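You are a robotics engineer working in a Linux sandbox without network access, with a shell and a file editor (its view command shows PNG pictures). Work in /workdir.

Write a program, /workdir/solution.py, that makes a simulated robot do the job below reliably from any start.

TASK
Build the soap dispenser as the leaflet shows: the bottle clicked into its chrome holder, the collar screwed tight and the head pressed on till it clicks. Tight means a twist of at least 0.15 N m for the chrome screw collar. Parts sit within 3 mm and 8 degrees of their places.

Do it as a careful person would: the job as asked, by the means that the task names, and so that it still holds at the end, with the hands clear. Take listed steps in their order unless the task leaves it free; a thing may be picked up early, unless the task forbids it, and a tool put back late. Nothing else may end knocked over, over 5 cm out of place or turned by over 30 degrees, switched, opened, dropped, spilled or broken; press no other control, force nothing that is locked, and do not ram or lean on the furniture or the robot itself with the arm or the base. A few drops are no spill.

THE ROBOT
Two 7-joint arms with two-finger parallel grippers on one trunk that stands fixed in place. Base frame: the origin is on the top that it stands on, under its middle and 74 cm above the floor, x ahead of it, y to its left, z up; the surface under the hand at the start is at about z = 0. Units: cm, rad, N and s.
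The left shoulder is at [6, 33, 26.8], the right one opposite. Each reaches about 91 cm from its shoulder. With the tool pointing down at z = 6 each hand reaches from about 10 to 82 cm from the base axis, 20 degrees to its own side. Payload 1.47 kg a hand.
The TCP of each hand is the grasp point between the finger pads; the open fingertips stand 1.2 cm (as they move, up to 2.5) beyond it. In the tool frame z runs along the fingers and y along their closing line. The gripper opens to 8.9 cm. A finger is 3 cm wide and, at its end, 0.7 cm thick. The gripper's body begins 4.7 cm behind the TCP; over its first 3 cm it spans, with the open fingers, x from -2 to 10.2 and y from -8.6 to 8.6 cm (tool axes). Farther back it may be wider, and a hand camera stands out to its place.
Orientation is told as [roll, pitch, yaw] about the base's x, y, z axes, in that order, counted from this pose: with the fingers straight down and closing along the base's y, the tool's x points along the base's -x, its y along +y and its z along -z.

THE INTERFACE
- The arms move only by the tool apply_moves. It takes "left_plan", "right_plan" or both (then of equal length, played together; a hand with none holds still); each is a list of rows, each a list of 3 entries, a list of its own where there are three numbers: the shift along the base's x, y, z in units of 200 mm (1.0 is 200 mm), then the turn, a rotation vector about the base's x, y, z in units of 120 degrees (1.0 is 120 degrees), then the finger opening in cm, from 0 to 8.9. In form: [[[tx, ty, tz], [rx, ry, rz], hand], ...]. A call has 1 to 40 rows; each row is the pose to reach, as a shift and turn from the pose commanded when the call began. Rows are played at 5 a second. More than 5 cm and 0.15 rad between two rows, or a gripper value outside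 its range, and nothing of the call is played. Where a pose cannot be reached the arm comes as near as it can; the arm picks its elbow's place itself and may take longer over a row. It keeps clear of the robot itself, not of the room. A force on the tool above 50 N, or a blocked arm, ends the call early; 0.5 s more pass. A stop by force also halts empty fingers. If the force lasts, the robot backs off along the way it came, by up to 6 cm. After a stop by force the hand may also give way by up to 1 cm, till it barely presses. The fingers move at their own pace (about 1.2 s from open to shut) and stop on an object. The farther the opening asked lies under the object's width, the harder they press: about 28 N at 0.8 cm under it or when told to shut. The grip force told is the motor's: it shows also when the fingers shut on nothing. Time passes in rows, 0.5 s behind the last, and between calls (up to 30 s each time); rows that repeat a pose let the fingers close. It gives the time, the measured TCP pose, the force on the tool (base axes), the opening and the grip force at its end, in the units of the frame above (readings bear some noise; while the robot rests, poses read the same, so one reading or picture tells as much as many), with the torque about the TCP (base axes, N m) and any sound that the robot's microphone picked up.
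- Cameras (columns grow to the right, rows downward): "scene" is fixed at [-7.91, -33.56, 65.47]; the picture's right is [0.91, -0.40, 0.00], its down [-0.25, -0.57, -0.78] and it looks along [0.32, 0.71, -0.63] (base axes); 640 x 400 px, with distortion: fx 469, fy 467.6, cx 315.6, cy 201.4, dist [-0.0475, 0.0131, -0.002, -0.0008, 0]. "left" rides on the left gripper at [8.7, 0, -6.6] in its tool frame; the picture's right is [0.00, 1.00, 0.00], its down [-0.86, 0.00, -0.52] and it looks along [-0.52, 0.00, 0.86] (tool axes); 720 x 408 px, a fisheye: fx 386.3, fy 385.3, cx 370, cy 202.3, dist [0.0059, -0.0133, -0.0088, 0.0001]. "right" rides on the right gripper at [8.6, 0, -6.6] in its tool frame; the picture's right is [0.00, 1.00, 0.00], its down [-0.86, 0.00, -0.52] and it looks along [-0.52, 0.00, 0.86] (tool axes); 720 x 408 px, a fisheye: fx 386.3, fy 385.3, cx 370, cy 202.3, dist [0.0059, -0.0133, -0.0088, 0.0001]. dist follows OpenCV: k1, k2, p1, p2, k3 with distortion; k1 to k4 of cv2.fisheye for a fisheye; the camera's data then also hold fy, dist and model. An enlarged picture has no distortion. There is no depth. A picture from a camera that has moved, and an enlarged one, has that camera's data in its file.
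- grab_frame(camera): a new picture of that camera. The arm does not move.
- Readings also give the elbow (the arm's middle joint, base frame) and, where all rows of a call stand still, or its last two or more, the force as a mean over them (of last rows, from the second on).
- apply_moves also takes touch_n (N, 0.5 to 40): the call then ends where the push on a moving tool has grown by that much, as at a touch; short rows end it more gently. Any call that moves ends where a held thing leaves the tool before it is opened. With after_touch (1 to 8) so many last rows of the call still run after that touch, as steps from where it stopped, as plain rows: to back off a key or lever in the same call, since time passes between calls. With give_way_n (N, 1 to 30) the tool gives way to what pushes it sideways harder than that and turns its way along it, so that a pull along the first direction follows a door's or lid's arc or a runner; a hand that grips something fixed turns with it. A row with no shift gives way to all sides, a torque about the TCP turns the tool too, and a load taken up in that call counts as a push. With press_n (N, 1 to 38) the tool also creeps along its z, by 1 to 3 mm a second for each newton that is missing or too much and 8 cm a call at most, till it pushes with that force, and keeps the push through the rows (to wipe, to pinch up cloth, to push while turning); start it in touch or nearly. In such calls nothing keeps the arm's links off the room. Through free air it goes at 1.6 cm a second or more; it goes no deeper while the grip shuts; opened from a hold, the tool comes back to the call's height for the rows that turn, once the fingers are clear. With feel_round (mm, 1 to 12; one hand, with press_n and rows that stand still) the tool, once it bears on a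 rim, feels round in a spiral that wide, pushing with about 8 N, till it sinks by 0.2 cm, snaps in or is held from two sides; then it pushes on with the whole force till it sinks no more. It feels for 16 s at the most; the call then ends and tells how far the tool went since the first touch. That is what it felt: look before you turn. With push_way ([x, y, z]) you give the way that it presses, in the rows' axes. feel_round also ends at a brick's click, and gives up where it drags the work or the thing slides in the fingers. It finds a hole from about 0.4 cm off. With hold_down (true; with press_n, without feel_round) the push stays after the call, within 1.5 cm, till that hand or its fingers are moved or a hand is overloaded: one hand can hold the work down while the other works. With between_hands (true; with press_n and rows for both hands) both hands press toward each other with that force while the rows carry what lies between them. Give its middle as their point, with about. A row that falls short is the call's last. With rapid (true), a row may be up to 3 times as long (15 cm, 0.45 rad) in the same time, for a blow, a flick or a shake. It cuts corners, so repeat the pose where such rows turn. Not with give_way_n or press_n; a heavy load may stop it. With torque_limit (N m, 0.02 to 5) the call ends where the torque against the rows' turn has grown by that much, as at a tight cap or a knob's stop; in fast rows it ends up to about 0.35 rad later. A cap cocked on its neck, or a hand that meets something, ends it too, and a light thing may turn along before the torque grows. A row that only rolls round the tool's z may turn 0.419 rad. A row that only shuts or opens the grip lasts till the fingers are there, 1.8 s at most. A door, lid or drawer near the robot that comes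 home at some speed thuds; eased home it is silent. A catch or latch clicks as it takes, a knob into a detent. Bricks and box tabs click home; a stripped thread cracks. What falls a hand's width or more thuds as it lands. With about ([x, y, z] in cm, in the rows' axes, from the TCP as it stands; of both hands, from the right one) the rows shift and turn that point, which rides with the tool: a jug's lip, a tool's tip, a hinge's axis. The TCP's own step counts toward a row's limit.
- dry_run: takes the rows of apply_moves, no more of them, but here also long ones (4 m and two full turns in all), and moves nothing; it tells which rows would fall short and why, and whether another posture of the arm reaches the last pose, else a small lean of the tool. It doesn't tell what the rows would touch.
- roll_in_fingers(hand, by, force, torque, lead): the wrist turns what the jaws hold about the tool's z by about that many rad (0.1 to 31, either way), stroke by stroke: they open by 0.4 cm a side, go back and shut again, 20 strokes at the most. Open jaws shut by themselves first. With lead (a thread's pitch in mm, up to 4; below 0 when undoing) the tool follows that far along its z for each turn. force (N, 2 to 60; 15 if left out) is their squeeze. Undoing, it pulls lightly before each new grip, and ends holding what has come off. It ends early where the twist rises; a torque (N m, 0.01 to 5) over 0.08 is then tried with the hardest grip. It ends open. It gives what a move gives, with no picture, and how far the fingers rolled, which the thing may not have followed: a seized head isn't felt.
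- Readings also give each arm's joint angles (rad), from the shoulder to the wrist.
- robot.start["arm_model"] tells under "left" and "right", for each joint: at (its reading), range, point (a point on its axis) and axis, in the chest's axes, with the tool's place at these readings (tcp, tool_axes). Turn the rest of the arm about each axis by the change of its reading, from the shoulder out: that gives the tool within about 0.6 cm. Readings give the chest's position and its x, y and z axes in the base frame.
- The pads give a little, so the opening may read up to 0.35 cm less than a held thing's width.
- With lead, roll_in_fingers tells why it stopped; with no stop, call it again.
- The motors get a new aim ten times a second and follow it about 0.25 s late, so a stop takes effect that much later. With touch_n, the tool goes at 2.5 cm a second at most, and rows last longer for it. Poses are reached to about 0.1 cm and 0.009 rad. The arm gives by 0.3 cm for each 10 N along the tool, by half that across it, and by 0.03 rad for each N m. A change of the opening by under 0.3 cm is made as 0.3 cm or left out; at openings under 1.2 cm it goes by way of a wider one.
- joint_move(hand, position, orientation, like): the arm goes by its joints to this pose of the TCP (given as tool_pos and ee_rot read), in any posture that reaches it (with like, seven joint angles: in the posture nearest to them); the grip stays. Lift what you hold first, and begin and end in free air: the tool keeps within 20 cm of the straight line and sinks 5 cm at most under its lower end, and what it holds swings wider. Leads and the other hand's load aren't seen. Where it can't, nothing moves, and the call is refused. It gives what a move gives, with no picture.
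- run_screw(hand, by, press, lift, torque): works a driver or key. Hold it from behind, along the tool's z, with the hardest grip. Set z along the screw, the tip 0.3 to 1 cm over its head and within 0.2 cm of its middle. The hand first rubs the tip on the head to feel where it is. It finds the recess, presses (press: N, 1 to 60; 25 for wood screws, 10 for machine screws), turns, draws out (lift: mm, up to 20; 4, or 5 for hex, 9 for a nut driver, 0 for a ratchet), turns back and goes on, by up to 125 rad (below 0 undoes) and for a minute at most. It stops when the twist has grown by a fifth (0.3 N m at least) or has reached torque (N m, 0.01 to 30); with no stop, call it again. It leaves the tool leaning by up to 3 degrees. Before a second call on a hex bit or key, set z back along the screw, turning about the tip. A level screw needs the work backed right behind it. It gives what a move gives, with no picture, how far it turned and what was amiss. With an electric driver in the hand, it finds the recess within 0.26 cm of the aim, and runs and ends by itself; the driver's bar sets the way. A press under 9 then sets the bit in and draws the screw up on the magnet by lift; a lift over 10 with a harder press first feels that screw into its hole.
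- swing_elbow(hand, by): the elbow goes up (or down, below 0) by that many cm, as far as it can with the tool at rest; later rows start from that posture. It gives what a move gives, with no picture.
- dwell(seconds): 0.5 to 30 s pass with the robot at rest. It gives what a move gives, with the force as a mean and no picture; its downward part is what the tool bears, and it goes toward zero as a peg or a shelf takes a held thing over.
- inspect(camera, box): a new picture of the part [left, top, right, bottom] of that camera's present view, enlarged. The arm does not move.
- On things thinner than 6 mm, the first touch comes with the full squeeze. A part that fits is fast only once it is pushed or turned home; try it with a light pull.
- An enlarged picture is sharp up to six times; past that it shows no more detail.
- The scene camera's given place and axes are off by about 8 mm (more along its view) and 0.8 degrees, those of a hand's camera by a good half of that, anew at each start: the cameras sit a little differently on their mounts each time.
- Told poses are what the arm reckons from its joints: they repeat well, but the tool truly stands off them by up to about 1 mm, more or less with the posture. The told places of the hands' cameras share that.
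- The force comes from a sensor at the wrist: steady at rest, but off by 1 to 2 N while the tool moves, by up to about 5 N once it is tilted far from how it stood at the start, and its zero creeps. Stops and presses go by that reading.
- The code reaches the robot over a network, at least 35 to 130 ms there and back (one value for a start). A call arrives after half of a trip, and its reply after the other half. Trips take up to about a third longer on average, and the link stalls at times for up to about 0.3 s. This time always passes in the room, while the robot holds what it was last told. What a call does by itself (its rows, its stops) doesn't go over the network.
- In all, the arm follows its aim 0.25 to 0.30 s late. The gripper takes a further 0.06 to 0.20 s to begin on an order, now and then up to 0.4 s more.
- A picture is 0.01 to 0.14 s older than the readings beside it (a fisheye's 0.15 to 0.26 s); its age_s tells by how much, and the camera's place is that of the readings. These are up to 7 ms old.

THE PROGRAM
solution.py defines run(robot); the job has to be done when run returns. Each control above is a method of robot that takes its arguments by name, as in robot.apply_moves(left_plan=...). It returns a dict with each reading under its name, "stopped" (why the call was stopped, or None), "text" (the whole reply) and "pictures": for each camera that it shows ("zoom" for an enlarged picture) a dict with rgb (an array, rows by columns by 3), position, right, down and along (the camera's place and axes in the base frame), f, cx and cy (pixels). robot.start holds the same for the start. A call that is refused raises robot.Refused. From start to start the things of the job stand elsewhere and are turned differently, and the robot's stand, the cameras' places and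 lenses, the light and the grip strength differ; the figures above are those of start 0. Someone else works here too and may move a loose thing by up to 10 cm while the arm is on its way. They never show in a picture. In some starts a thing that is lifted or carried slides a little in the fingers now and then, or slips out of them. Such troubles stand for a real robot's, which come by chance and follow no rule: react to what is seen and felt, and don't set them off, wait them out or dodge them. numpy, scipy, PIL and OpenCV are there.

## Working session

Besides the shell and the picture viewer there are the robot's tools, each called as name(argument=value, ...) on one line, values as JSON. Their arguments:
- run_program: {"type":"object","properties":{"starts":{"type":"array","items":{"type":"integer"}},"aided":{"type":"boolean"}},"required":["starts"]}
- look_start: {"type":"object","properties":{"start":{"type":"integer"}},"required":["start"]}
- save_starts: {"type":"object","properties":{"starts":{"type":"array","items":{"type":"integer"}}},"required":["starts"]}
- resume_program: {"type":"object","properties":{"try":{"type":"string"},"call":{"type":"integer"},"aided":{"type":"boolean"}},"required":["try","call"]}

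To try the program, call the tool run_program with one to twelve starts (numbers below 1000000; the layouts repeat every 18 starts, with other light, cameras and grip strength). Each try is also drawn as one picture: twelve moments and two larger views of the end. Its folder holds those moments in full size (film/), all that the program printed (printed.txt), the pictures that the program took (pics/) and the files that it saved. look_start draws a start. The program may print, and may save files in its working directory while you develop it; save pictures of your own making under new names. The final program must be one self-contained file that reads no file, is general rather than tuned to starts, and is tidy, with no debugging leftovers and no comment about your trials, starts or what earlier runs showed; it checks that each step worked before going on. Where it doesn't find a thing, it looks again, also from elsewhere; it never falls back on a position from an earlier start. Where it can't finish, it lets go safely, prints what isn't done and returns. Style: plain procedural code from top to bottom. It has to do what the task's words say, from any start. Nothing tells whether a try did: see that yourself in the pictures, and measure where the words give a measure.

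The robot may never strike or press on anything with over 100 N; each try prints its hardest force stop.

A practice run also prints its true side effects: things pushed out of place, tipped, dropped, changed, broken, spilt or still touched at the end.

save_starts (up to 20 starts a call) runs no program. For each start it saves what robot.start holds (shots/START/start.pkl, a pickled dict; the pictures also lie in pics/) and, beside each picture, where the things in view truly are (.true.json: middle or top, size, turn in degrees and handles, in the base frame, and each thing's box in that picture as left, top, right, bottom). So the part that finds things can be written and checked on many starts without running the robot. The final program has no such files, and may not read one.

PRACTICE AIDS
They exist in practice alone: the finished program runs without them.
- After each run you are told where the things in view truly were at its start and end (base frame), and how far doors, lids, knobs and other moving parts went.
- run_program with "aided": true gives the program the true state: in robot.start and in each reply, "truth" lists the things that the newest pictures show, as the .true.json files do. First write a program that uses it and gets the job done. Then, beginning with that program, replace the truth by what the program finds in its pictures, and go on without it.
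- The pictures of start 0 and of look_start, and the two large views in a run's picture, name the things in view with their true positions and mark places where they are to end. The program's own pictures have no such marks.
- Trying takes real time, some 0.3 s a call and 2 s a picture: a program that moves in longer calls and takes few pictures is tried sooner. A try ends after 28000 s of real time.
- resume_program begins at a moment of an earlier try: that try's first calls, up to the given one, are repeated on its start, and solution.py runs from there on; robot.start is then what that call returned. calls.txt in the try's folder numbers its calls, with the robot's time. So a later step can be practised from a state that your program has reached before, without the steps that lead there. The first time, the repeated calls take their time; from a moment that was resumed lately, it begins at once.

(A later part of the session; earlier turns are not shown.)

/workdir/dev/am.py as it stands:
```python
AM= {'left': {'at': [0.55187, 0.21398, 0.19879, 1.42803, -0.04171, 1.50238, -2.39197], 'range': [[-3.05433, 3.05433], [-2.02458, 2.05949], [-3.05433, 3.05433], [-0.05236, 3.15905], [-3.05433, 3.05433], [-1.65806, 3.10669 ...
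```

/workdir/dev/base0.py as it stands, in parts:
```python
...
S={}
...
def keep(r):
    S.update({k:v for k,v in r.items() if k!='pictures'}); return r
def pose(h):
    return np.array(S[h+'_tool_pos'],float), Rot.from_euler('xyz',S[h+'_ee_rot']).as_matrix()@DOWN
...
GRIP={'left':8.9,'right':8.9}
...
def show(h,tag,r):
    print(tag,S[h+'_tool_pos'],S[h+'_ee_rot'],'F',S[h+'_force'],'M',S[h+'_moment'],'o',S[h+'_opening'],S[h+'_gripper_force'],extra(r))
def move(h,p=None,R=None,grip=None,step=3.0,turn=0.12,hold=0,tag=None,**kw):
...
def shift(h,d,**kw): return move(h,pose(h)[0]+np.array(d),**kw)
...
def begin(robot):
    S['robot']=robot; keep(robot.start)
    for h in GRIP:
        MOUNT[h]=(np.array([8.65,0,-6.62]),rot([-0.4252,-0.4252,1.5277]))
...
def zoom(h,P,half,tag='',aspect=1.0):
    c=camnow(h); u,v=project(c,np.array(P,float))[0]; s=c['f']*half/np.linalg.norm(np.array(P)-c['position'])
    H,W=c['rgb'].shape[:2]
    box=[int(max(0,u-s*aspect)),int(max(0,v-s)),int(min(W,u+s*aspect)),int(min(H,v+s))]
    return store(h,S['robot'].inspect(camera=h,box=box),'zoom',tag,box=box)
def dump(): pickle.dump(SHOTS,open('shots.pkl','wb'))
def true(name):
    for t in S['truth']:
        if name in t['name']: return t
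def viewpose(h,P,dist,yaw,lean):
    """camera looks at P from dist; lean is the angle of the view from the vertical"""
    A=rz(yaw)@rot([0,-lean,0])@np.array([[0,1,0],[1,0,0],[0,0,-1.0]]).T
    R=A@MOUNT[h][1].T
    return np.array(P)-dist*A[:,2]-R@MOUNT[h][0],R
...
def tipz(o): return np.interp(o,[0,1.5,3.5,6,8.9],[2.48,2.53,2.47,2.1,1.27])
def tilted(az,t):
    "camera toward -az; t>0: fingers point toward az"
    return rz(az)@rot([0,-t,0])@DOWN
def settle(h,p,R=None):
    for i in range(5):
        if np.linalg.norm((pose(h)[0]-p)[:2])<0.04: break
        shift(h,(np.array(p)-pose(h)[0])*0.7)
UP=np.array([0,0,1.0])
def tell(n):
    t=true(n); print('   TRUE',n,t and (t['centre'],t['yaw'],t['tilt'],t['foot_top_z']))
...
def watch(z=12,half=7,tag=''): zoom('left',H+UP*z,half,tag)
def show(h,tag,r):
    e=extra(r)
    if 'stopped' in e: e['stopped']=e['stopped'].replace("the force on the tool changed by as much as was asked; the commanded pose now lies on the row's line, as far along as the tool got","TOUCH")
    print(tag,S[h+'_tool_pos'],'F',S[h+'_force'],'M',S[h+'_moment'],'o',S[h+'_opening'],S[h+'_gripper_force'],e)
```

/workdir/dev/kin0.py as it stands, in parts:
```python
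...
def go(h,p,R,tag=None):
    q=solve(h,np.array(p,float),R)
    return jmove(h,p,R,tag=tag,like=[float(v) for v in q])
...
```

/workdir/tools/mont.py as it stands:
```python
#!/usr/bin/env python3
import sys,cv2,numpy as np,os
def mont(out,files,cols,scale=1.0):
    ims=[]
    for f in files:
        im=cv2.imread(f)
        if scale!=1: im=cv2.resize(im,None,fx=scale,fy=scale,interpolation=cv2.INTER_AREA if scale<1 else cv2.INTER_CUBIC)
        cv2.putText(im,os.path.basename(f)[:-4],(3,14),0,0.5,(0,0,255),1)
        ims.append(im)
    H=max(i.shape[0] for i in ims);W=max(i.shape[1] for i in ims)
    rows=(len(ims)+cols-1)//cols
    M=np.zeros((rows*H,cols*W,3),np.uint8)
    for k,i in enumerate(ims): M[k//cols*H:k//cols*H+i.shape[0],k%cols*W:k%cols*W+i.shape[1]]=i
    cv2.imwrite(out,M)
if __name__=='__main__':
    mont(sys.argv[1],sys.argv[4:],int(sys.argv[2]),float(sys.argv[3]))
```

resume_program(try="013_start15", call=131, aided=true)

```text
start 15: the program crashed; ended at 209 s after 28 calls; force stops 0; side effects: none; picture: runs/019_start15/film.png
truly, at the start (base frame, cm): blue neck seal middle [30.5, -6.0, 0.5], turned -176.0 degrees; white pump chamber middle [49.7, -42.4, 1.0], turned -34.0 degrees; steel valve ball middle [27.6, -33.7, 2.5], turned -84.0 degrees; steel pump spring middle [15.8, -31.1, 1.3], turned -63.0 degrees; green pump piston middle [32.5, -35.9, 4.2], turned -84.0 degrees; frosted square bottle middle [14.6, -10.1, 2.9], turned -178.0 degrees; chrome screw collar middle [48.5, -11.2, 1.7], turned -8.0 degrees; chrome pump head middle [44.8, -25.7, 1.4], turned -121.0 degrees; leaflet middle [64.0, -8.2, 13.3], turned -86.0 degrees; wash bag middle [48.4, -71.8, 6.3], turned 6.0 degrees; pump parts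 board middle [30.8, -40.3, 4.4], turned -84.0 degrees
truly, at the end (base frame, cm): blue neck seal middle [30.1, -18.9, 11.8], turned -177.0 degrees; white pump chamber middle [30.1, -18.9, 7.0], turned -45.0 degrees; steel pump spring middle [30.2, -19.0, 9.8], turned -42.0 degrees; green pump piston middle [32.5, -35.9, 4.2], turned -84.0 degrees; frosted square bottle middle [30.1, -18.9, 6.2], turned 0.0 degrees; chrome screw collar middle [48.5, -11.2, 1.7], turned -8.0 degrees; chrome pump head middle [44.8, -25.7, 1.4], turned -121.0 degrees; pump parts board middle [30.8, -40.4, 4.4], turned -84.0 degrees; leaflet middle [64.0, -8.2, 13.3], turned -86.0 degrees
pre [19.14, -31.07, 23.93] F [0.1, -0.1, 0.3] M [0.04, 0.0, 0.02] o 1.63 0.0 {'t': 181.7}
at [16.09, -31.09, 3.89] F [0.2, -0.1, 0.4] M [0.04, 0.0, 0.03] o 2.96 0.0 {'t': 192.3}
grip [16.08, -30.95, 3.99] F [0.0, -0.3, 0.2] M [0.07, 0.0, 0.01] o 1.56 17.7 {'t': 197.9}
[0.213, -0.555, -0.024, 3.136, -0.012, 0.995, 0.01] right hand would fall short: row 1 (row 1: the arm would meet the robot's body; short by 17.8 cm and 0.0 rad; another posture of the arm reaches the last pose)
up [20.15, -30.19, 13.09] F [-0.2, 0.2, -0.1] M [-0.01, -0.03, 0.03] o 1.56 17.7 {'t': 199.4}
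   TRUE spring ([19.9, -30.3, 19.4], -64.0, 0, [18.1, 20.7])
   TRUE spring ([30.0, -19.0, 14.2], -45.0, 1, [12.9, 15.5])
touch [30.3, -18.83, 16.29] F [1.0, 0.3, 0.5] M [0.06, 0.01, 0.02] o 1.56 17.7 {'stopped': 'stopped in row 8 (right hand): TOUCH', 't': 206.4}
   TRUE spring ([30.0, -19.0, 13.6], -45.0, 1, [12.3, 14.9])
open [30.22, -18.88, 16.26] F [0.1, 0.0, 0.0] M [0.03, 0.03, 0.02] o 2.39 0.1 {'t': 207.7}
   TRUE spring ([30.2, -19.0, 9.8], -42.0, 0, [8.5, 11.1])
Traceback (most recent call last):
  File "solution.py", line 131, in run
    go(h,*viewpose(h,H+UP*12.5,16,np.radians(210),0.0)); move(h,grip=6); zoom(h,H+UP*12.5,2.2,'spring in')
    ~~^^^^^^^^^^^^^^^^^^^^^^^^^^^^^^^^^^^^^^^^^^^^^^^^^
  File "solution.py", line 114, in go
    return jmove(h,p,R,tag=tag,like=[float(v) for v in q])
                                                       ^
TypeError: 'NoneType' object is not iterable
```

```bash
cd /workdir; rm -f runs/019_start15/pics/164*; python tools/mont.py pics/m.png 5 0.42 runs/019_start15/pics/*.png; tail -1 runs/019_start15/calls.txt
```

```text
159 208.7 s inspect
```

View /workdir/pics/m.png

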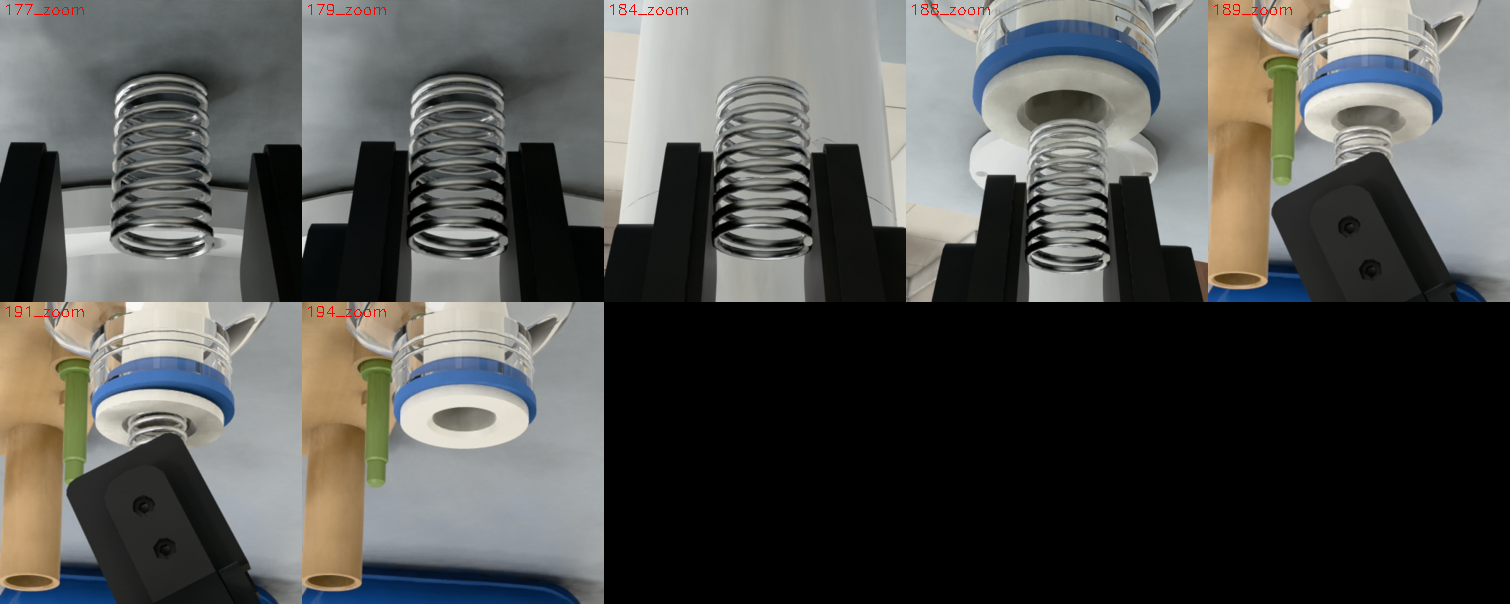

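```bash
cd /workdir; cat > dev/e9.py <<'EOF'
def run(robot):
    begin(robot); h='right'; keep(robot.dwell(seconds=0.5))
    if 'arm_model' not in S: S['arm_model']=AM
    go(h,*viewpose(h,H+UP*12.5,16,np.radians(110),0.0)); move(h,grip=6); zoom(h,H+UP*12.5,2.2,'spring in')
    c=np.array([32.5,-35.9,0.8]); g=c+UP*(2.5+4.0); R=tilted(np.pi-0.1,0)
    go(h,[*g[:2],24],R); move(h,grip=3); move(h,g,tag='at'); settle(h,g); zoom(h,c+UP*2,3);move(h,grip=0.3,tag='grip'); shift(h,UP*16); zoom(h,c+UP*19,4); tell('piston')
    g=H+UP*(12.5+2.5+4+0.4)+[.1,.1,0]; move(h,g+UP*4); move(h,g); settle(h,g); zoom(h,H+UP*13.5,3.8); watch(14,4); tell('piston')
    shift(h,-UP*3,step=0.1,touch_n=3,tag='touch'); tell('piston'); watch(14,4); move(h,grip=2.4,tag='open'); shift(h,UP*6); watch(14,5); tell('piston');tell('spring')
    c=np.array([48.5,-11.2,0]); R=tilted(np.pi+0.5,0); g=c+UP*(tipz(4.5)+0.6)
    move(h,[*g[:2],26],R,grip=6.5); move(h,g,tag='at'); settle(h,g); move(h,grip=3.7,tag='grip'); shift(h,UP*22); zoom(h,c+UP*23,4); tell('collar')
    g=H+UP*(18.3+tipz(4.5)+0.6)+[.1,.1,0]; move(h,g+UP*3); move(h,g); settle(h,g); zoom(h,H+UP*17,5); watch(17,5); tell('collar');tell('piston')
    shift(h,-UP*8,step=0.15,touch_n=3,tag='touch'); tell('collar');tell('piston'); watch(14,5)
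    dump()
EOF
cat dev/base0.py dev/am.py dev/kin0.py dev/e9.py > solution.py
```

```text
(no output)
```

resume_program(try="019_start15", call=159, aided=true)

```text
start 15: the program crashed; ended at 210 s after 2 calls; force stops 0; side effects: none; picture: runs/020_start15/film.png
truly, at the start (base frame, cm): blue neck seal middle [30.5, -6.0, 0.5], turned -176.0 degrees; white pump chamber middle [49.7, -42.4, 1.0], turned -34.0 degrees; steel valve ball middle [27.6, -33.7, 2.5], turned -84.0 degrees; steel pump spring middle [15.8, -31.1, 1.3], turned -63.0 degrees; green pump piston middle [32.5, -35.9, 4.2], turned -84.0 degrees; frosted square bottle middle [14.6, -10.1, 2.9], turned -178.0 degrees; chrome screw collar middle [48.5, -11.2, 1.7], turned -8.0 degrees; chrome pump head middle [44.8, -25.7, 1.4], turned -121.0 degrees; leaflet middle [64.0, -8.2, 13.3], turned -86.0 degrees; wash bag middle [48.4, -71.8, 6.3], turned 6.0 degrees; pump parts board middle [30.8, -40.3, 4.4], turned -84.0 degrees
truly, at the end (base frame, cm): blue neck seal middle [30.1, -18.9, 11.8], turned -177.0 degrees; white pump chamber middle [30.1, -18.9, 7.0], turned -45.0 degrees; steel pump spring middle [30.2, -19.0, 9.8], turned -42.0 degrees; green pump piston middle [32.5, -35.9, 4.2], turned -84.0 degrees; frosted square bottle middle [30.1, -18.9, 6.2], turned 0.0 degrees; chrome screw collar middle [48.5, -11.2, 1.7], turned -8.0 degrees; chrome pump head middle [44.8, -25.7, 1.4], turned -121.0 degrees; pump parts board middle [30.8, -40.4, 4.4], turned -84.0 degrees; leaflet middle [64.0, -8.2, 13.3], turned -86.0 degrees
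Traceback (most recent call last):
  File "solution.py", line 122, in run
    go(h,*viewpose(h,H+UP*12.5,16,np.radians(110),0.0)); move(h,grip=6); zoom(h,H+UP*12.5,2.2,'spring in')
    ~~^^^^^^^^^^^^^^^^^^^^^^^^^^^^^^^^^^^^^^^^^^^^^^^^^
  File "solution.py", line 114, in go
    return jmove(h,p,R,tag=tag,like=[float(v) for v in q])
  File "solution.py", line 29, in jmove
    r=keep(S['robot'].joint_move(hand=h,position=list(map(float,p)),orientation=rpy(R),**kw))
           ~~~~~~~~~~~~~~~~~~~~~^^^^^^^^^^^^^^^^^^^^^^^^^^^^^^^^^^^^^^^^^^^^^^^^^^^^^^^^^^^^
Refused: it found no way there; nothing moved
```

```bash
cd /workdir; python tools/mont.py pics/m.png 5 0.42 runs/020_start15/pics/*.png; tail -1 runs/020_start15/calls.txt
```

```text
160 209.8 s dwell
```

View /workdir/pics/m.png

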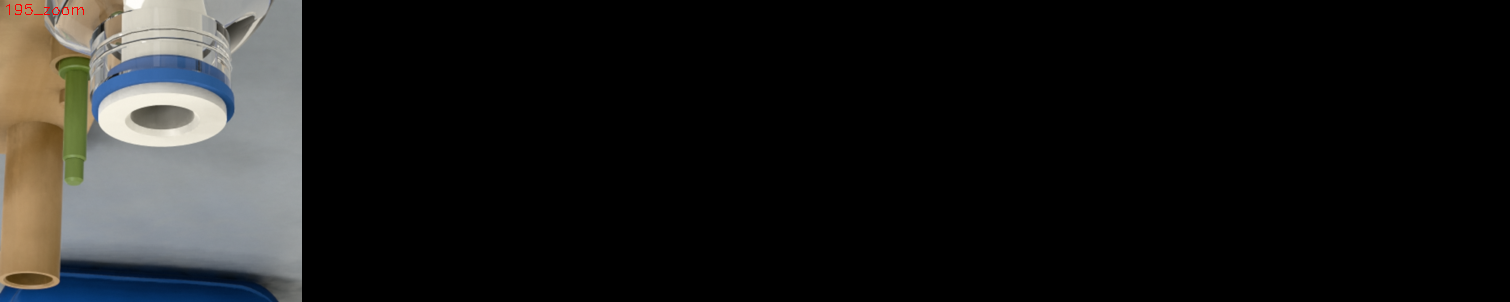

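```bash
cd /workdir; sed -i 's/np.radians(110),0.0/np.radians(-50),0.0/' dev/e9.py; cat dev/base0.py dev/am.py dev/kin0.py dev/e9.py > solution.py
```

```text
(no output)
```

resume_program(try="019_start15", call=159, aided=true)

```text
start 15: the program ran to its end; ended at 258 s after 37 calls; force stops 0; side effects: dp collar is still touched; picture: runs/021_start15/film.png
truly, at the start (base frame, cm): blue neck seal middle [30.5, -6.0, 0.5], turned -176.0 degrees; white pump chamber middle [49.7, -42.4, 1.0], turned -34.0 degrees; steel valve ball middle [27.6, -33.7, 2.5], turned -84.0 degrees; steel pump spring middle [15.8, -31.1, 1.3], turned -63.0 degrees; green pump piston middle [32.5, -35.9, 4.2], turned -84.0 degrees; frosted square bottle middle [14.6, -10.1, 2.9], turned -178.0 degrees; chrome screw collar middle [48.5, -11.2, 1.7], turned -8.0 degrees; chrome pump head middle [44.8, -25.7, 1.4], turned -121.0 degrees; leaflet middle [64.0, -8.2, 13.3], turned -86.0 degrees; wash bag middle [48.4, -71.8, 6.3], turned 6.0 degrees; pump parts board middle [30.8, -40.3, 4.4], turned -84.0 degrees
truly, at the end (base frame, cm): blue neck seal middle [30.1, -18.9, 11.8], turned -177.0 degrees; white pump chamber middle [30.1, -18.9, 7.0], turned -45.0 degrees; green pump piston middle [30.2, -18.9, 15.2], turned -84.0 degrees; frosted square bottle middle [30.1, -18.9, 6.2], turned 0.0 degrees; chrome screw collar middle [30.1, -18.9, 13.4], turned -8.0 degrees; chrome pump head middle [44.8, -25.7, 1.4], turned -121.0 degrees; pump parts board middle [30.7, -40.3, 4.4], turned -83.0 degrees; leaflet middle [64.0, -8.2, 13.3], turned -86.0 degrees
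at [32.52, -35.87, 7.26] F [0.1, -0.4, 0.6] M [0.08, 0.02, 0.02] o 3.0 0.0 {'t': 221.2}
grip [32.52, -35.87, 7.27] F [0.4, -0.4, 0.8] M [0.06, 0.04, 0.02] o 1.01 23.4 {'t': 223.2}
   TRUE piston ([32.6, -35.9, 20.3], -84.0, 0, [16.9, 23.7])
   TRUE piston ([30.1, -18.9, 16.4], -84.0, 0, [13.0, 19.8])
touch [30.19, -18.9, 18.22] F [0.2, -0.1, 0.6] M [0.03, 0.03, 0.03] o 1.01 23.7 {'stopped': 'stopped in row 15 (right hand): TOUCH', 't': 232.4}
   TRUE piston ([30.2, -18.9, 15.2], -84.0, 0, [11.8, 18.6])
open [30.19, -18.9, 18.22] F [0.1, -0.2, -0.1] M [0.04, 0.01, 0.02] o 2.39 0.1 {'t': 233.7}
   TRUE piston ([30.2, -18.9, 15.2], -84.0, 0, [11.8, 18.6])
   TRUE spring ([30.2, -19.0, 9.8], -42.0, 0, [8.5, 11.1])
at [48.41, -11.19, 2.83] F [0.2, -0.1, 0.7] M [0.04, 0.01, 0.03] o 6.52 0.0 {'t': 238.9}
grip [48.46, -11.24, 2.91] F [-0.1, -0.3, 0.5] M [0.06, -0.02, 0.02] o 4.48 27.0 {'t': 244.8}
   TRUE collar ([48.5, -11.2, 23.8], -8.0, 0, [22.0, 25.5])
   TRUE collar ([30.1, -18.9, 20.0], -8.0, 0, [18.3, 21.7])
   TRUE piston ([30.2, -18.9, 15.2], -84.0, 0, [11.8, 18.6])
touch [30.15, -18.9, 14.65] F [0.1, -0.3, 0.2] M [0.04, 0.04, 0.02] o 4.48 27.9 {'stopped': 'stopped in row 35 (right hand): TOUCH', 't': 257.4}
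   TRUE collar ([30.1, -18.9, 13.4], -8.0, 0, [11.7, 15.1])
   TRUE piston ([30.2, -18.9, 15.2], -84.0, 0, [11.8, 18.6])
```

```bash
cd /workdir; python tools/mont.py pics/m.png 5 0.42 runs/021_start15/pics/*.png; tail -1 runs/021_start15/calls.txt
```

```text
196 257.5 s inspect
```

View /workdir/pics/m.png

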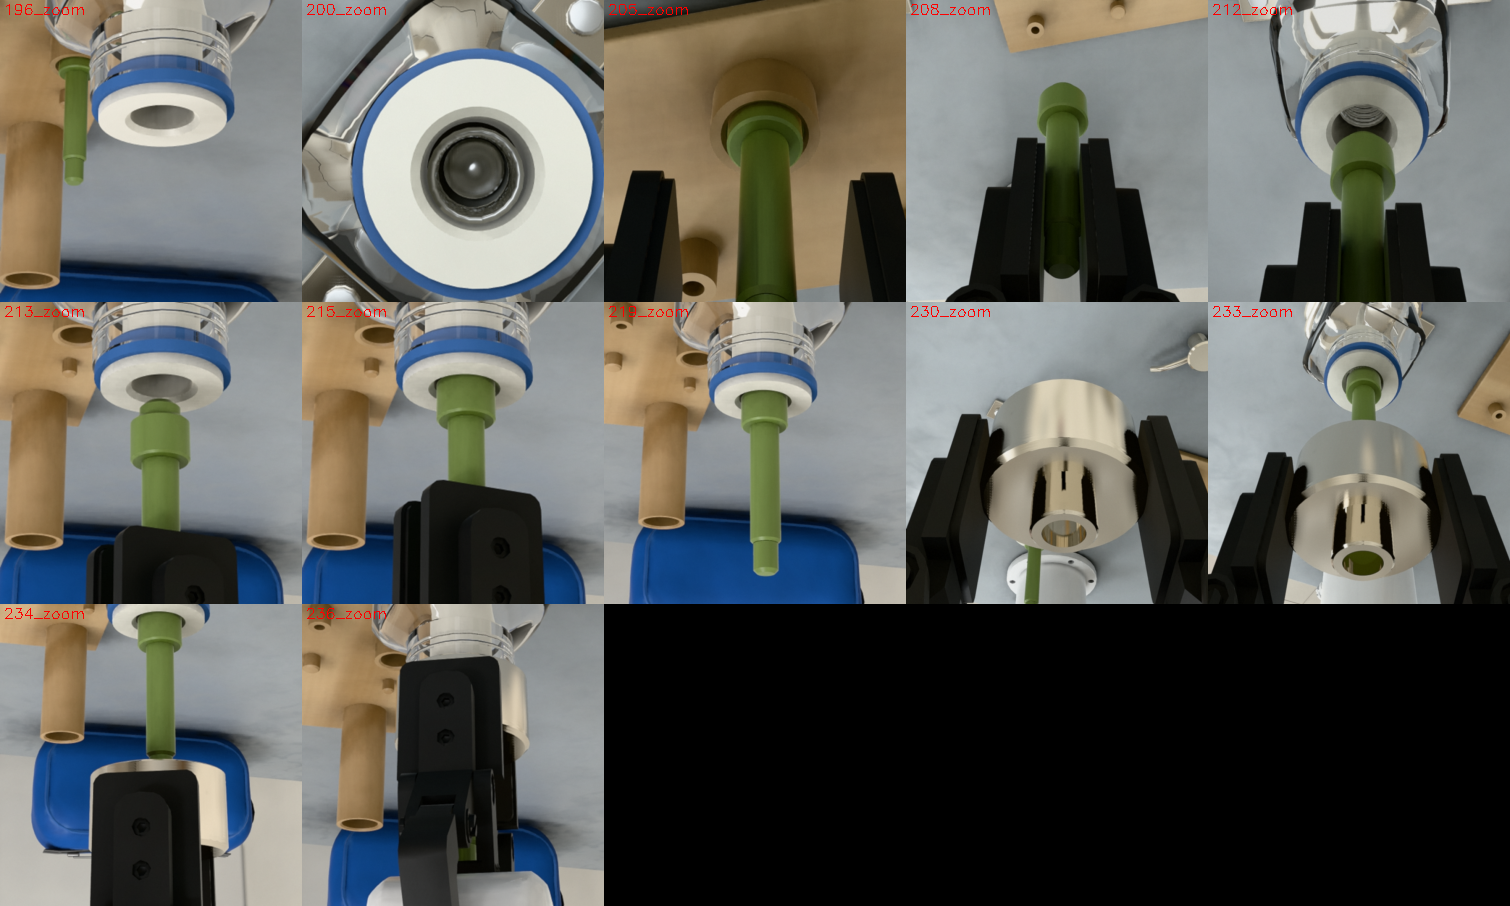

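```bash
cd /workdir; grep -n "232.4\|233.7" runs/021_start15/calls.txt; cat > dev/e9.py <<'EOF'
def run(robot):
    begin(robot); h='right'; keep(robot.dwell(seconds=0.5)); GRIP[h]=0.3
    if 'arm_model' not in S: S['arm_model']=AM
    for i in range(16):
        shift(h,-UP*0.15,hold=2,tag='s'); 
        if i%2: watch(14,4); tell('piston')
        if S['right_force'][2]>35: break
    tell('spring')
    move(h,grip=2.4,tag='open'); shift(h,UP*6); watch(14,5); tell('piston');tell('spring')
EOF
cat dev/base0.py dev/am.py dev/kin0.py dev/e9.py > solution.py
```

```text
176:176 232.4 s apply_moves
178:178 233.7 s apply_moves
```

resume_program(try="021_start15", call=176, aided=true)

```text
start 15: the program ran to its end; ended at 256 s after 28 calls; force stops 0; side effects: none; picture: runs/022_start15/film.png
truly, at the start (base frame, cm): blue neck seal middle [30.5, -6.0, 0.5], turned -176.0 degrees; white pump chamber middle [49.7, -42.4, 1.0], turned -34.0 degrees; steel valve ball middle [27.6, -33.7, 2.5], turned -84.0 degrees; steel pump spring middle [15.8, -31.1, 1.3], turned -63.0 degrees; green pump piston middle [32.5, -35.9, 4.2], turned -84.0 degrees; frosted square bottle middle [14.6, -10.1, 2.9], turned -178.0 degrees; chrome screw collar middle [48.5, -11.2, 1.7], turned -8.0 degrees; chrome pump head middle [44.8, -25.7, 1.4], turned -121.0 degrees; leaflet middle [64.0, -8.2, 13.3], turned -86.0 degrees; wash bag middle [48.4, -71.8, 6.3], turned 6.0 degrees; pump parts board middle [30.8, -40.3, 4.4], turned -84.0 degrees
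truly, at the end (base frame, cm): blue neck seal middle [30.2, -18.9, 11.8], turned -177.0 degrees; white pump chamber middle [30.2, -18.9, 7.0], turned -44.0 degrees; green pump piston middle [30.3, -18.8, 14.0], turned -83.0 degrees; frosted square bottle middle [30.1, -18.9, 6.2], turned 0.0 degrees; chrome screw collar middle [48.5, -11.2, 1.7], turned -8.0 degrees; chrome pump head middle [44.8, -25.7, 1.4], turned -121.0 degrees; pump parts board middle [30.7, -40.3, 4.4], turned -83.0 degrees; leaflet middle [64.0, -8.2, 13.3], turned -86.0 degrees
s [30.21, -18.88, 18.22] F [0.2, -0.3, 2.6] M [0.03, 0.02, 0.02] o 1.01 23.9 {'t': 234.7}
s [30.21, -18.89, 18.22] F [-0.6, 0.1, 6.4] M [0.05, 0.09, 0.02] o 1.01 23.9 {'t': 235.8}
   TRUE piston ([30.2, -18.9, 15.2], -84.0, 0, [11.8, 18.6])
s [30.23, -18.85, 18.21] F [-1.5, -0.8, 8.6] M [0.04, 0.11, 0.01] o 1.01 23.3 {'t': 237.1}
s [30.25, -18.87, 18.08] F [-2.8, -0.8, 10.5] M [0.05, 0.1, 0.02] o 1.01 23.9 {'t': 238.3}
   TRUE piston ([30.3, -18.9, 15.0], -84.0, 0, [11.6, 18.4])
s [30.23, -18.81, 18.01] F [-1.4, -2.0, 10.5] M [-0.01, 0.09, 0.02] o 1.01 23.4 {'t': 239.5}
s [30.27, -18.84, 17.84] F [-2.4, -1.3, 10.6] M [0.05, 0.17, 0.02] o 1.01 23.2 {'t': 240.7}
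   TRUE piston ([30.3, -18.8, 14.8], -84.0, 0, [11.4, 18.2])
s [30.24, -18.82, 17.72] F [-1.2, -2.5, 10.1] M [0.02, 0.07, 0.01] o 1.01 23.4 {'t': 241.9}
s [30.28, -18.82, 17.56] F [-2.2, -1.4, 10.6] M [0.02, 0.14, 0.02] o 1.01 23.5 {'t': 243.1}
   TRUE piston ([30.3, -18.8, 14.5], -84.0, 0, [11.1, 17.9])
s [30.25, -18.83, 17.29] F [-2.3, -0.9, 9.0] M [0.05, 0.06, 0.02] o 1.01 23.3 {'t': 244.4}
s [30.28, -18.86, 17.16] F [-3.0, -1.4, 10.9] M [-0.01, 0.13, 0.01] o 1.01 23.7 {'t': 245.6}
   TRUE piston ([30.3, -18.9, 14.1], -84.0, 0, [10.7, 17.5])
s [30.25, -18.85, 17.07] F [-1.6, -2.3, 11.3] M [-0.03, 0.1, 0.01] o 1.01 23.4 {'t': 246.8}
s [30.27, -18.86, 17.06] F [-3.8, -1.7, 13.4] M [-0.01, 0.22, 0.02] o 1.01 23.4 {'t': 248.0}
   TRUE piston ([30.3, -18.8, 14.0], -83.0, 0, [10.6, 17.4])
s [30.28, -18.83, 17.06] F [-4.0, -4.2, 17.7] M [-0.08, 0.2, 0.02] o 1.01 23.5 {'t': 249.2}
s [30.28, -18.84, 17.05] F [-3.5, -3.4, 19.3] M [-0.06, 0.2, 0.02] o 1.01 23.5 {'t': 250.4}
   TRUE piston ([30.3, -18.8, 14.0], -83.0, 0, [10.6, 17.4])
s [30.3, -18.83, 17.04] F [-5.1, -4.3, 23.4] M [-0.09, 0.19, 0.01] o 1.01 23.7 {'t': 251.7}
s [30.32, -18.8, 16.97] F [-5.4, -4.7, 24.8] M [-0.1, 0.17, 0.02] o 1.01 23.3 {'t': 252.8}
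   TRUE piston ([30.3, -18.8, 14.0], -83.0, 1, [10.6, 17.4])
   TRUE spring ([30.3, -18.9, 9.8], -41.0, 1, [8.5, 11.1])
open [30.28, -18.83, 16.98] F [0.3, -0.2, 0.6] M [0.06, 0.05, 0.01] o 2.39 0.1 {'t': 254.9}
   TRUE piston ([30.3, -18.8, 14.0], -83.0, 1, [10.6, 17.4])
   TRUE spring ([30.2, -18.9, 9.8], -41.0, 0, [8.5, 11.1])
```

```bash
cd /workdir; head -14 runs/022_start15/printed.txt
```

```text
s [30.21, -18.88, 18.22] F [0.2, -0.3, 2.6] M [0.03, 0.02, 0.02] o 1.01 23.9 {'t': 234.7}
s [30.21, -18.89, 18.22] F [-0.6, 0.1, 6.4] M [0.05, 0.09, 0.02] o 1.01 23.9 {'t': 235.8}
   TRUE piston ([30.2, -18.9, 15.2], -84.0, 0, [11.8, 18.6])
s [30.23, -18.85, 18.21] F [-1.5, -0.8, 8.6] M [0.04, 0.11, 0.01] o 1.01 23.3 {'t': 237.1}
s [30.25, -18.87, 18.08] F [-2.8, -0.8, 10.5] M [0.05, 0.1, 0.02] o 1.01 23.9 {'t': 238.3}
   TRUE piston ([30.3, -18.9, 15.0], -84.0, 0, [11.6, 18.4])
s [30.23, -18.81, 18.01] F [-1.4, -2.0, 10.5] M [-0.01, 0.09, 0.02] o 1.01 23.4 {'t': 239.5}
s [30.27, -18.84, 17.84] F [-2.4, -1.3, 10.6] M [0.05, 0.17, 0.02] o 1.01 23.2 {'t': 240.7}
   TRUE piston ([30.3, -18.8, 14.8], -84.0, 0, [11.4, 18.2])
s [30.24, -18.82, 17.72] F [-1.2, -2.5, 10.1] M [0.02, 0.07, 0.01] o 1.01 23.4 {'t': 241.9}
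s [30.28, -18.82, 17.56] F [-2.2, -1.4, 10.6] M [0.02, 0.14, 0.02] o 1.01 23.5 {'t': 243.1}
   TRUE piston ([30.3, -18.8, 14.5], -84.0, 0, [11.1, 17.9])
s [30.25, -18.83, 17.29] F [-2.3, -0.9, 9.0] M [0.05, 0.06, 0.02] o 1.01 23.3 {'t': 244.4}
s [30.28, -18.86, 17.16] F [-3.0, -1.4, 10.9] M [-0.01, 0.13, 0.01] o 1.01 23.7 {'t': 245.6}
```

```bash
cd /workdir; tail -1 runs/022_start15/calls.txt; cat > dev/e9.py <<'EOF'
def run(robot):
    begin(robot); h='right'; keep(robot.dwell(seconds=0.5))
    if 'arm_model' not in S: S['arm_model']=AM
    c=np.array([48.5,-11.2,0]); R=tilted(np.pi+0.5,0); g=c+UP*(tipz(4.5)+0.6)
    move(h,[*g[:2],26],R,grip=6.5); move(h,g,tag='at'); move(h,grip=3.7,tag='grip'); p=pose(h)[0]-c; shift(h,UP*22); tell('collar')
    for dx in (0.5,0.3,0.15):
        g=H+UP*17.0+p+[.2-dx,.15,0]; move(h,g+UP*3); move(h,g); settle(h,g); tell('collar');tell('piston')
        shift(h,-UP*8,step=0.15,touch_n=3,tag='touch %s'%dx); tell('collar');tell('piston'); watch(14,5)
        if dx>0.2: shift(h,UP*(20-pose(h)[0][2]))
EOF
cat dev/base0.py dev/am.py dev/kin0.py dev/e9.py > solution.py
```

```text
204 255.9 s inspect
```

resume_program(try="022_start15", call=204, aided=true)

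```text
start 15: the program ran to its end; ended at 294 s after 29 calls; force stops 0; side effects: dp collar is still touched; picture: runs/023_start15/film.png
truly, at the start (base frame, cm): blue neck seal middle [30.5, -6.0, 0.5], turned -176.0 degrees; white pump chamber middle [49.7, -42.4, 1.0], turned -34.0 degrees; steel valve ball middle [27.6, -33.7, 2.5], turned -84.0 degrees; steel pump spring middle [15.8, -31.1, 1.3], turned -63.0 degrees; green pump piston middle [32.5, -35.9, 4.2], turned -84.0 degrees; frosted square bottle middle [14.6, -10.1, 2.9], turned -178.0 degrees; chrome screw collar middle [48.5, -11.2, 1.7], turned -8.0 degrees; chrome pump head middle [44.8, -25.7, 1.4], turned -121.0 degrees; leaflet middle [64.0, -8.2, 13.3], turned -86.0 degrees; wash bag middle [48.4, -71.8, 6.3], turned 6.0 degrees; pump parts board middle [30.8, -40.3, 4.4], turned -84.0 degrees
truly, at the end (base frame, cm): blue neck seal middle [30.2, -18.9, 11.8], turned -177.0 degrees; white pump chamber middle [30.1, -18.9, 7.0], turned -44.0 degrees; green pump piston middle [30.1, -18.8, 14.0], turned -83.0 degrees; frosted square bottle middle [30.1, -18.9, 6.2], turned 0.0 degrees; chrome screw collar middle [30.1, -18.8, 13.9], turned -8.0 degrees; chrome pump head middle [44.8, -25.7, 1.4], turned -121.0 degrees; pump parts board middle [30.7, -40.3, 4.4], turned -83.0 degrees; leaflet middle [64.0, -8.2, 13.3], turned -86.0 degrees
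at [48.49, -11.19, 2.97] F [0.5, -0.3, 0.7] M [0.09, 0.05, 0.01] o 6.52 0.2 {'t': 261.2}
grip [48.45, -11.13, 2.99] F [-0.8, -0.3, 2.8] M [0.01, -0.02, 0.0] o 4.48 27.0 {'t': 263.1}
   TRUE collar ([48.4, -11.2, 23.7], -8.0, 0, [22.0, 25.4])
   TRUE collar ([29.6, -18.7, 18.7], -8.0, 0, [17.0, 20.4])
   TRUE piston ([30.3, -18.8, 14.0], -83.0, 1, [10.6, 17.4])
touch 0.5 [29.67, -18.69, 18.17] F [-0.3, -0.1, 0.8] M [0.04, 0.0, 0.02] o 4.48 27.2 {'stopped': 'stopped in row 11 (right hand): TOUCH', 't': 274.8}
   TRUE collar ([29.6, -18.7, 16.9], -8.0, 0, [15.1, 18.6])
   TRUE piston ([30.3, -18.8, 14.0], -83.0, 1, [10.6, 17.4])
   TRUE collar ([29.8, -18.7, 18.7], -8.0, 0, [16.9, 20.4])
   TRUE piston ([30.3, -18.8, 14.0], -83.0, 1, [10.6, 17.4])
touch 0.3 [29.86, -18.78, 17.02] F [0.5, -0.4, 0.3] M [0.1, 0.04, 0.02] o 4.48 27.1 {'stopped': 'stopped in row 18 (right hand): TOUCH', 't': 285.7}
   TRUE collar ([29.8, -18.8, 15.7], -8.0, 0, [14.0, 17.4])
   TRUE piston ([30.1, -18.8, 14.0], -83.0, 2, [10.6, 17.5])
   TRUE collar ([30.0, -18.8, 18.7], -8.0, 0, [16.9, 20.4])
   TRUE piston ([30.1, -18.9, 14.0], -84.0, 1, [10.6, 17.4])
touch 0.15 [30.11, -18.8, 15.14] F [0.4, -1.0, 0.5] M [0.03, 0.02, 0.01] o 4.48 27.5 {'stopped': 'stopped in row 26 (right hand): TOUCH', 't': 294.3}
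   TRUE collar ([30.1, -18.8, 13.9], -8.0, 0, [12.1, 15.6])
   TRUE piston ([30.1, -18.8, 14.0], -83.0, 1, [10.6, 17.4])
```

```bash
cd /workdir; tail -1 runs/023_start15/calls.txt; cat > dev/e9.py <<'EOF'
def run(robot):
    begin(robot); h='right'; keep(robot.dwell(seconds=0.5)); GRIP[h]=3.7
    if 'arm_model' not in S: S['arm_model']=AM
    move(h,grip=5.4,tag='open'); tell('collar'); watch(13,4)
    z=true('collar')['foot_top_z'][0]
    p=pose(h)[0]; p[2]=z+tipz(4.5)+0.8; move(h,p); move(h,grip=3.7,tag='grip')
    move(h,hold=6,press_n=5,tag='press'); tell('collar')
    for i in range(8):
        r=keep(robot.roll_in_fingers(hand=h,by=3.0,lead=3.0,torque=0.25,force=20)); show(h,'roll',r); tell('collar')
        if i==0: print(r['text'])
        watch(13,4)
EOF
cat dev/base0.py dev/am.py dev/kin0.py dev/e9.py > solution.py
```

```text
233 294.4 s inspect
```

resume_program(try="023_start15", call=233, aided=true)

```text
start 15: the program ran to its end; ended at 427 s after 22 calls; force stops 0; side effects: none; picture: runs/024_start15/film.png
truly, at the start (base frame, cm): blue neck seal middle [30.5, -6.0, 0.5], turned -176.0 degrees; white pump chamber middle [49.7, -42.4, 1.0], turned -34.0 degrees; steel valve ball middle [27.6, -33.7, 2.5], turned -84.0 degrees; steel pump spring middle [15.8, -31.1, 1.3], turned -63.0 degrees; green pump piston middle [32.5, -35.9, 4.2], turned -84.0 degrees; frosted square bottle middle [14.6, -10.1, 2.9], turned -178.0 degrees; chrome screw collar middle [48.5, -11.2, 1.7], turned -8.0 degrees; chrome pump head middle [44.8, -25.7, 1.4], turned -121.0 degrees; leaflet middle [64.0, -8.2, 13.3], turned -86.0 degrees; wash bag middle [48.4, -71.8, 6.3], turned 6.0 degrees; pump parts board middle [30.8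, -40.3, 4.4], turned -84.0 degrees
truly, at the end (base frame, cm): blue neck seal middle [30.0, -19.0, 11.7], turned -177.0 degrees; white pump chamber middle [30.0, -19.0, 7.0], turned -45.0 degrees; green pump piston middle [30.0, -19.0, 14.0], turned -84.0 degrees; frosted square bottle middle [30.0, -19.0, 6.2], turned 0.0 degrees; chrome screw collar middle [30.0, -19.0, 12.0], turned -22.0 degrees; chrome pump head middle [44.8, -25.7, 1.4], turned -121.0 degrees; pump parts board middle [30.7, -40.3, 4.4], turned -83.0 degrees; leaflet middle [64.0, -8.2, 13.3], turned -86.0 degrees
9.0, 12.5], -180.0, 0, [10.8, 14.2])
t: 309.2
left_tool_pos: [24.42, -3.66, 24.0]
left_ee_rot: [0.003, -0.592, -1.225]
left_force: [-0.4, 0.0, 0.5]
left_mean force: [-0.39, 0.12, 0.61]
left_moment: [0.06, -0.03, 0.04]
left_opening: 8.87
left_gripper_force: 0.2
left_joint angles: [0.981, -0.56, 0.131, 2.754, 0.356, 0.374, 2.738]
left_elbow: [-0.79, 41.91, 54.41]
right_tool_pos: [29.94, -18.95, 14.04]
right_ee_rot: [0.009, -0.003, 0.634]
right_force: [0.4, -0.5, 0.3]
right_mean force: [0.3, -0.59, 0.26]
right_moment: [0.09, 0.05, 0.01]
right_opening: 6.73
right_gripper_force: 0.0
right_joint angles: [-0.291, -0.794, 0.82, 2.782, 0.649, 1.066, 2.51]
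right_elbow: [-10.48, -24.0, 49.9]
chest position: [0.01, -0.02, 26.81]
chest axes: [[1.0, 0.0, 0.0], [0.0, 1.0, 0.0], [0.0, 0.0, 1.0]]
heard: snap
fingers rolled: 3.002
strokes: 2
roll [29.97, -18.96, 13.95] F [0.5, -0.9, 0.7] M [0.01, -0.03, 0.0] o 4.56 27.1 {'stopped': 'it has come off its thread and is still held', 't': 323.1, 'heard': 'pop', 'fingers rolled': 1.78, 'strokes': 2}
   TRUE collar ([30.0, -19.0, 12.4], 79.0, 0, [10.7, 14.1])
roll [29.96, -19.07, 13.89] F [0.3, 0.2, 0.5] M [0.06, -0.02, 0.0] o 4.52 27.2 {'stopped': 'it has come off its thread and is still held', 't': 336.6, 'fingers rolled': 1.71, 'strokes': 2}
   TRUE collar ([30.0, -19.1, 12.3], -20.0, 0, [10.6, 14.0])
roll [29.92, -19.15, 13.76] F [0.3, -0.1, 0.5] M [0.05, 0.03, 0.02] o 6.8 0.2 {'t': 352.9, 'fingers rolled': 3.002, 'strokes': 2}
   TRUE collar ([30.0, -19.0, 12.1], 170.0, 0, [10.4, 13.8])
roll [29.92, -19.05, 13.67] F [0.5, 0.2, 0.1] M [0.0, 0.07, 0.01] o 6.73 0.0 {'t': 377.7, 'fingers rolled': 3.002, 'strokes': 3}
   TRUE collar ([30.0, -19.0, 12.0], 0.0, 0, [10.3, 13.7])
roll [29.96, -19.03, 13.68] F [0.7, 0.1, 0.4] M [0.01, 0.09, 0.01] o 6.73 0.1 {'stopped': 'the twist at the wrist rose to the torque asked for', 't': 399.8, 'fingers rolled': 0.297, 'strokes': 2}
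   TRUE collar ([30.0, -19.1, 12.0], -23.0, 0, [10.3, 13.7])
roll [29.95, -18.97, 13.68] F [0.6, 0.1, 0.4] M [0.0, 0.08, 0.0] o 6.63 0.0 {'stopped': 'the twist at the wrist rose to the torque asked for', 't': 413.0, 'fingers rolled': 0.017, 'strokes': 2}
   TRUE collar ([30.0, -18.9, 12.0], -23.0, 0, [10.3, 13.7])
roll [29.94, -18.92, 13.68] F [0.2, 0.2, 0.3] M [-0.02, 0.03, 0.01] o 6.73 0.0 {'stopped': 'the twist at the wrist rose to the torque asked for', 't': 426.7, 'fingers rolled': 0.14, 'strokes': 2}
   TRUE collar ([30.0, -19.0, 12.0], -22.0, 0, [10.3, 13.7])
```

```bash
cd /workdir; cat runs/024_start15/printed.txt | grep -v '^left_' | cut -c1-420 | head -34
```

```text
open [30.09, -18.74, 15.18] F [0.2, -0.6, 0.3] M [0.11, 0.02, 0.02] o 5.4 0.2 {'t': 296.4}
   TRUE collar ([30.1, -18.9, 12.7], -9.0, 0, [11.0, 14.4])
grip [30.03, -18.8, 14.2] F [1.1, -3.2, 0.8] M [-0.25, -0.1, -0.01] o 4.52 27.3 {'t': 299.0, 'heard': 'pop'}
press [30.05, -18.82, 14.19] F [-0.1, -3.6, 5.1] M [-0.21, -0.06, 0.03] o 4.52 27.1 {'t': 301.0}
   TRUE collar ([30.1, -18.8, 12.7], -9.0, 1, [11.0, 14.4])
roll [29.94, -18.95, 14.04] F [0.4, -0.5, 0.3] M [0.09, 0.05, 0.01] o 6.73 0.0 {'t': 309.2, 'heard': 'snap', 'fingers rolled': 3.002, 'strokes': 2}
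   TRUE collar ([30.0, -19.0, 12.5], -180.0, 0, [10.8, 14.2])
t: 309.2
right_tool_pos: [29.94, -18.95, 14.04]
right_ee_rot: [0.009, -0.003, 0.634]
right_force: [0.4, -0.5, 0.3]
right_mean force: [0.3, -0.59, 0.26]
right_moment: [0.09, 0.05, 0.01]
right_opening: 6.73
right_gripper_force: 0.0
right_joint angles: [-0.291, -0.794, 0.82, 2.782, 0.649, 1.066, 2.51]
right_elbow: [-10.48, -24.0, 49.9]
chest position: [0.01, -0.02, 26.81]
chest axes: [[1.0, 0.0, 0.0], [0.0, 1.0, 0.0], [0.0, 0.0, 1.0]]
heard: snap
fingers rolled: 3.002
strokes: 2
roll [29.97, -18.96, 13.95] F [0.5, -0.9, 0.7] M [0.01, -0.03, 0.0] o 4.56 27.1 {'stopped': 'it has come off its thread and is still held', 't': 323.1, 'heard': 'pop', 'fingers rolled': 1.78, 'strokes': 2}
   TRUE collar ([30.0, -19.0, 12.4], 79.0, 0, [10.7, 14.1])
roll [29.96, -19.07, 13.89] F [0.3, 0.2, 0.5] M [0.06, -0.02, 0.0] o 4.52 27.2 {'stopped': 'it has come off its thread and is still held', 't': 336.6, 'fingers rolled': 1.71, 'strokes': 2}
   TRUE collar ([30.0, -19.1, 12.3], -20.0, 0, [10.6, 14.0])
roll [29.92, -19.15, 13.76] F [0.3, -0.1, 0.5] M [0.05, 0.03, 0.02] o 6.8 0.2 {'t': 352.9, 'fingers rolled': 3.002, 'strokes': 2}
   TRUE collar ([30.0, -19.0, 12.1], 170.0, 0, [10.4, 13.8])
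roll [29.92, -19.05, 13.67] F [0.5, 0.2, 0.1] M [0.0, 0.07, 0.01] o 6.73 0.0 {'t': 377.7, 'fingers rolled': 3.002, 'strokes': 3}
   TRUE collar ([30.0, -19.0, 12.0], 0.0, 0, [10.3, 13.7])
roll [29.96, -19.03, 13.68] F [0.7, 0.1, 0.4] M [0.01, 0.09, 0.01] o 6.73 0.1 {'stopped': 'the twist at the wrist rose to the torque asked for', 't': 399.8, 'fingers rolled': 0.297, 'strokes': 2}
   TRUE collar ([30.0, -19.1, 12.0], -23.0, 0, [10.3, 13.7])
roll [29.95, -18.97, 13.68] F [0.6, 0.1, 0.4] M [0.0, 0.08, 0.0] o 6.63 0.0 {'stopped': 'the twist at the wrist rose to the torque asked for', 't': 413.0, 'fingers rolled': 0.017, 'strokes': 2}
   TRUE collar ([30.0, -18.9, 12.0], -23.0, 0, [10.3, 13.7])
```

```bash
cd /workdir; tail -1 runs/024_start15/calls.txt; cat > dev/e9.py <<'EOF'
def run(robot):
    begin(robot); h='right'; keep(robot.dwell(seconds=0.5)); GRIP[h]=6.7
    if 'arm_model' not in S: S['arm_model']=AM
    R=tilted(np.pi+0.5,0)
    shift(h,UP*10); go(h,H+UP*24,R)
    def press():
        move(h,H+UP*17,R,grip=2.6,hold=4); shift(h,-UP*2.5,step=0.1,touch_n=3,tag='touch')
        for f in (5,10,15,20,30):
            move(h,hold=6,press_n=f,tag='press %d'%f)
        tell('bottle'); shift(h,UP*2,tag='up')
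    press()
    move(h,grip=6.5,hold=3); move(h,H+UP*13.5)
    y=R[:,1]
    shift(h,y*1.5,step=0.1,touch_n=2,tag='side')
    for i in range(8): shift(h,y*0.07,hold=2,tag='side'); tell('bottle')
    move(h,H+UP*13.5,tag='back'); tell('bottle');move(h,H+UP*17)
    press()
EOF
cat dev/base0.py dev/am.py dev/kin0.py dev/e9.py > solution.py
```

```text
255 426.7 s inspect
```

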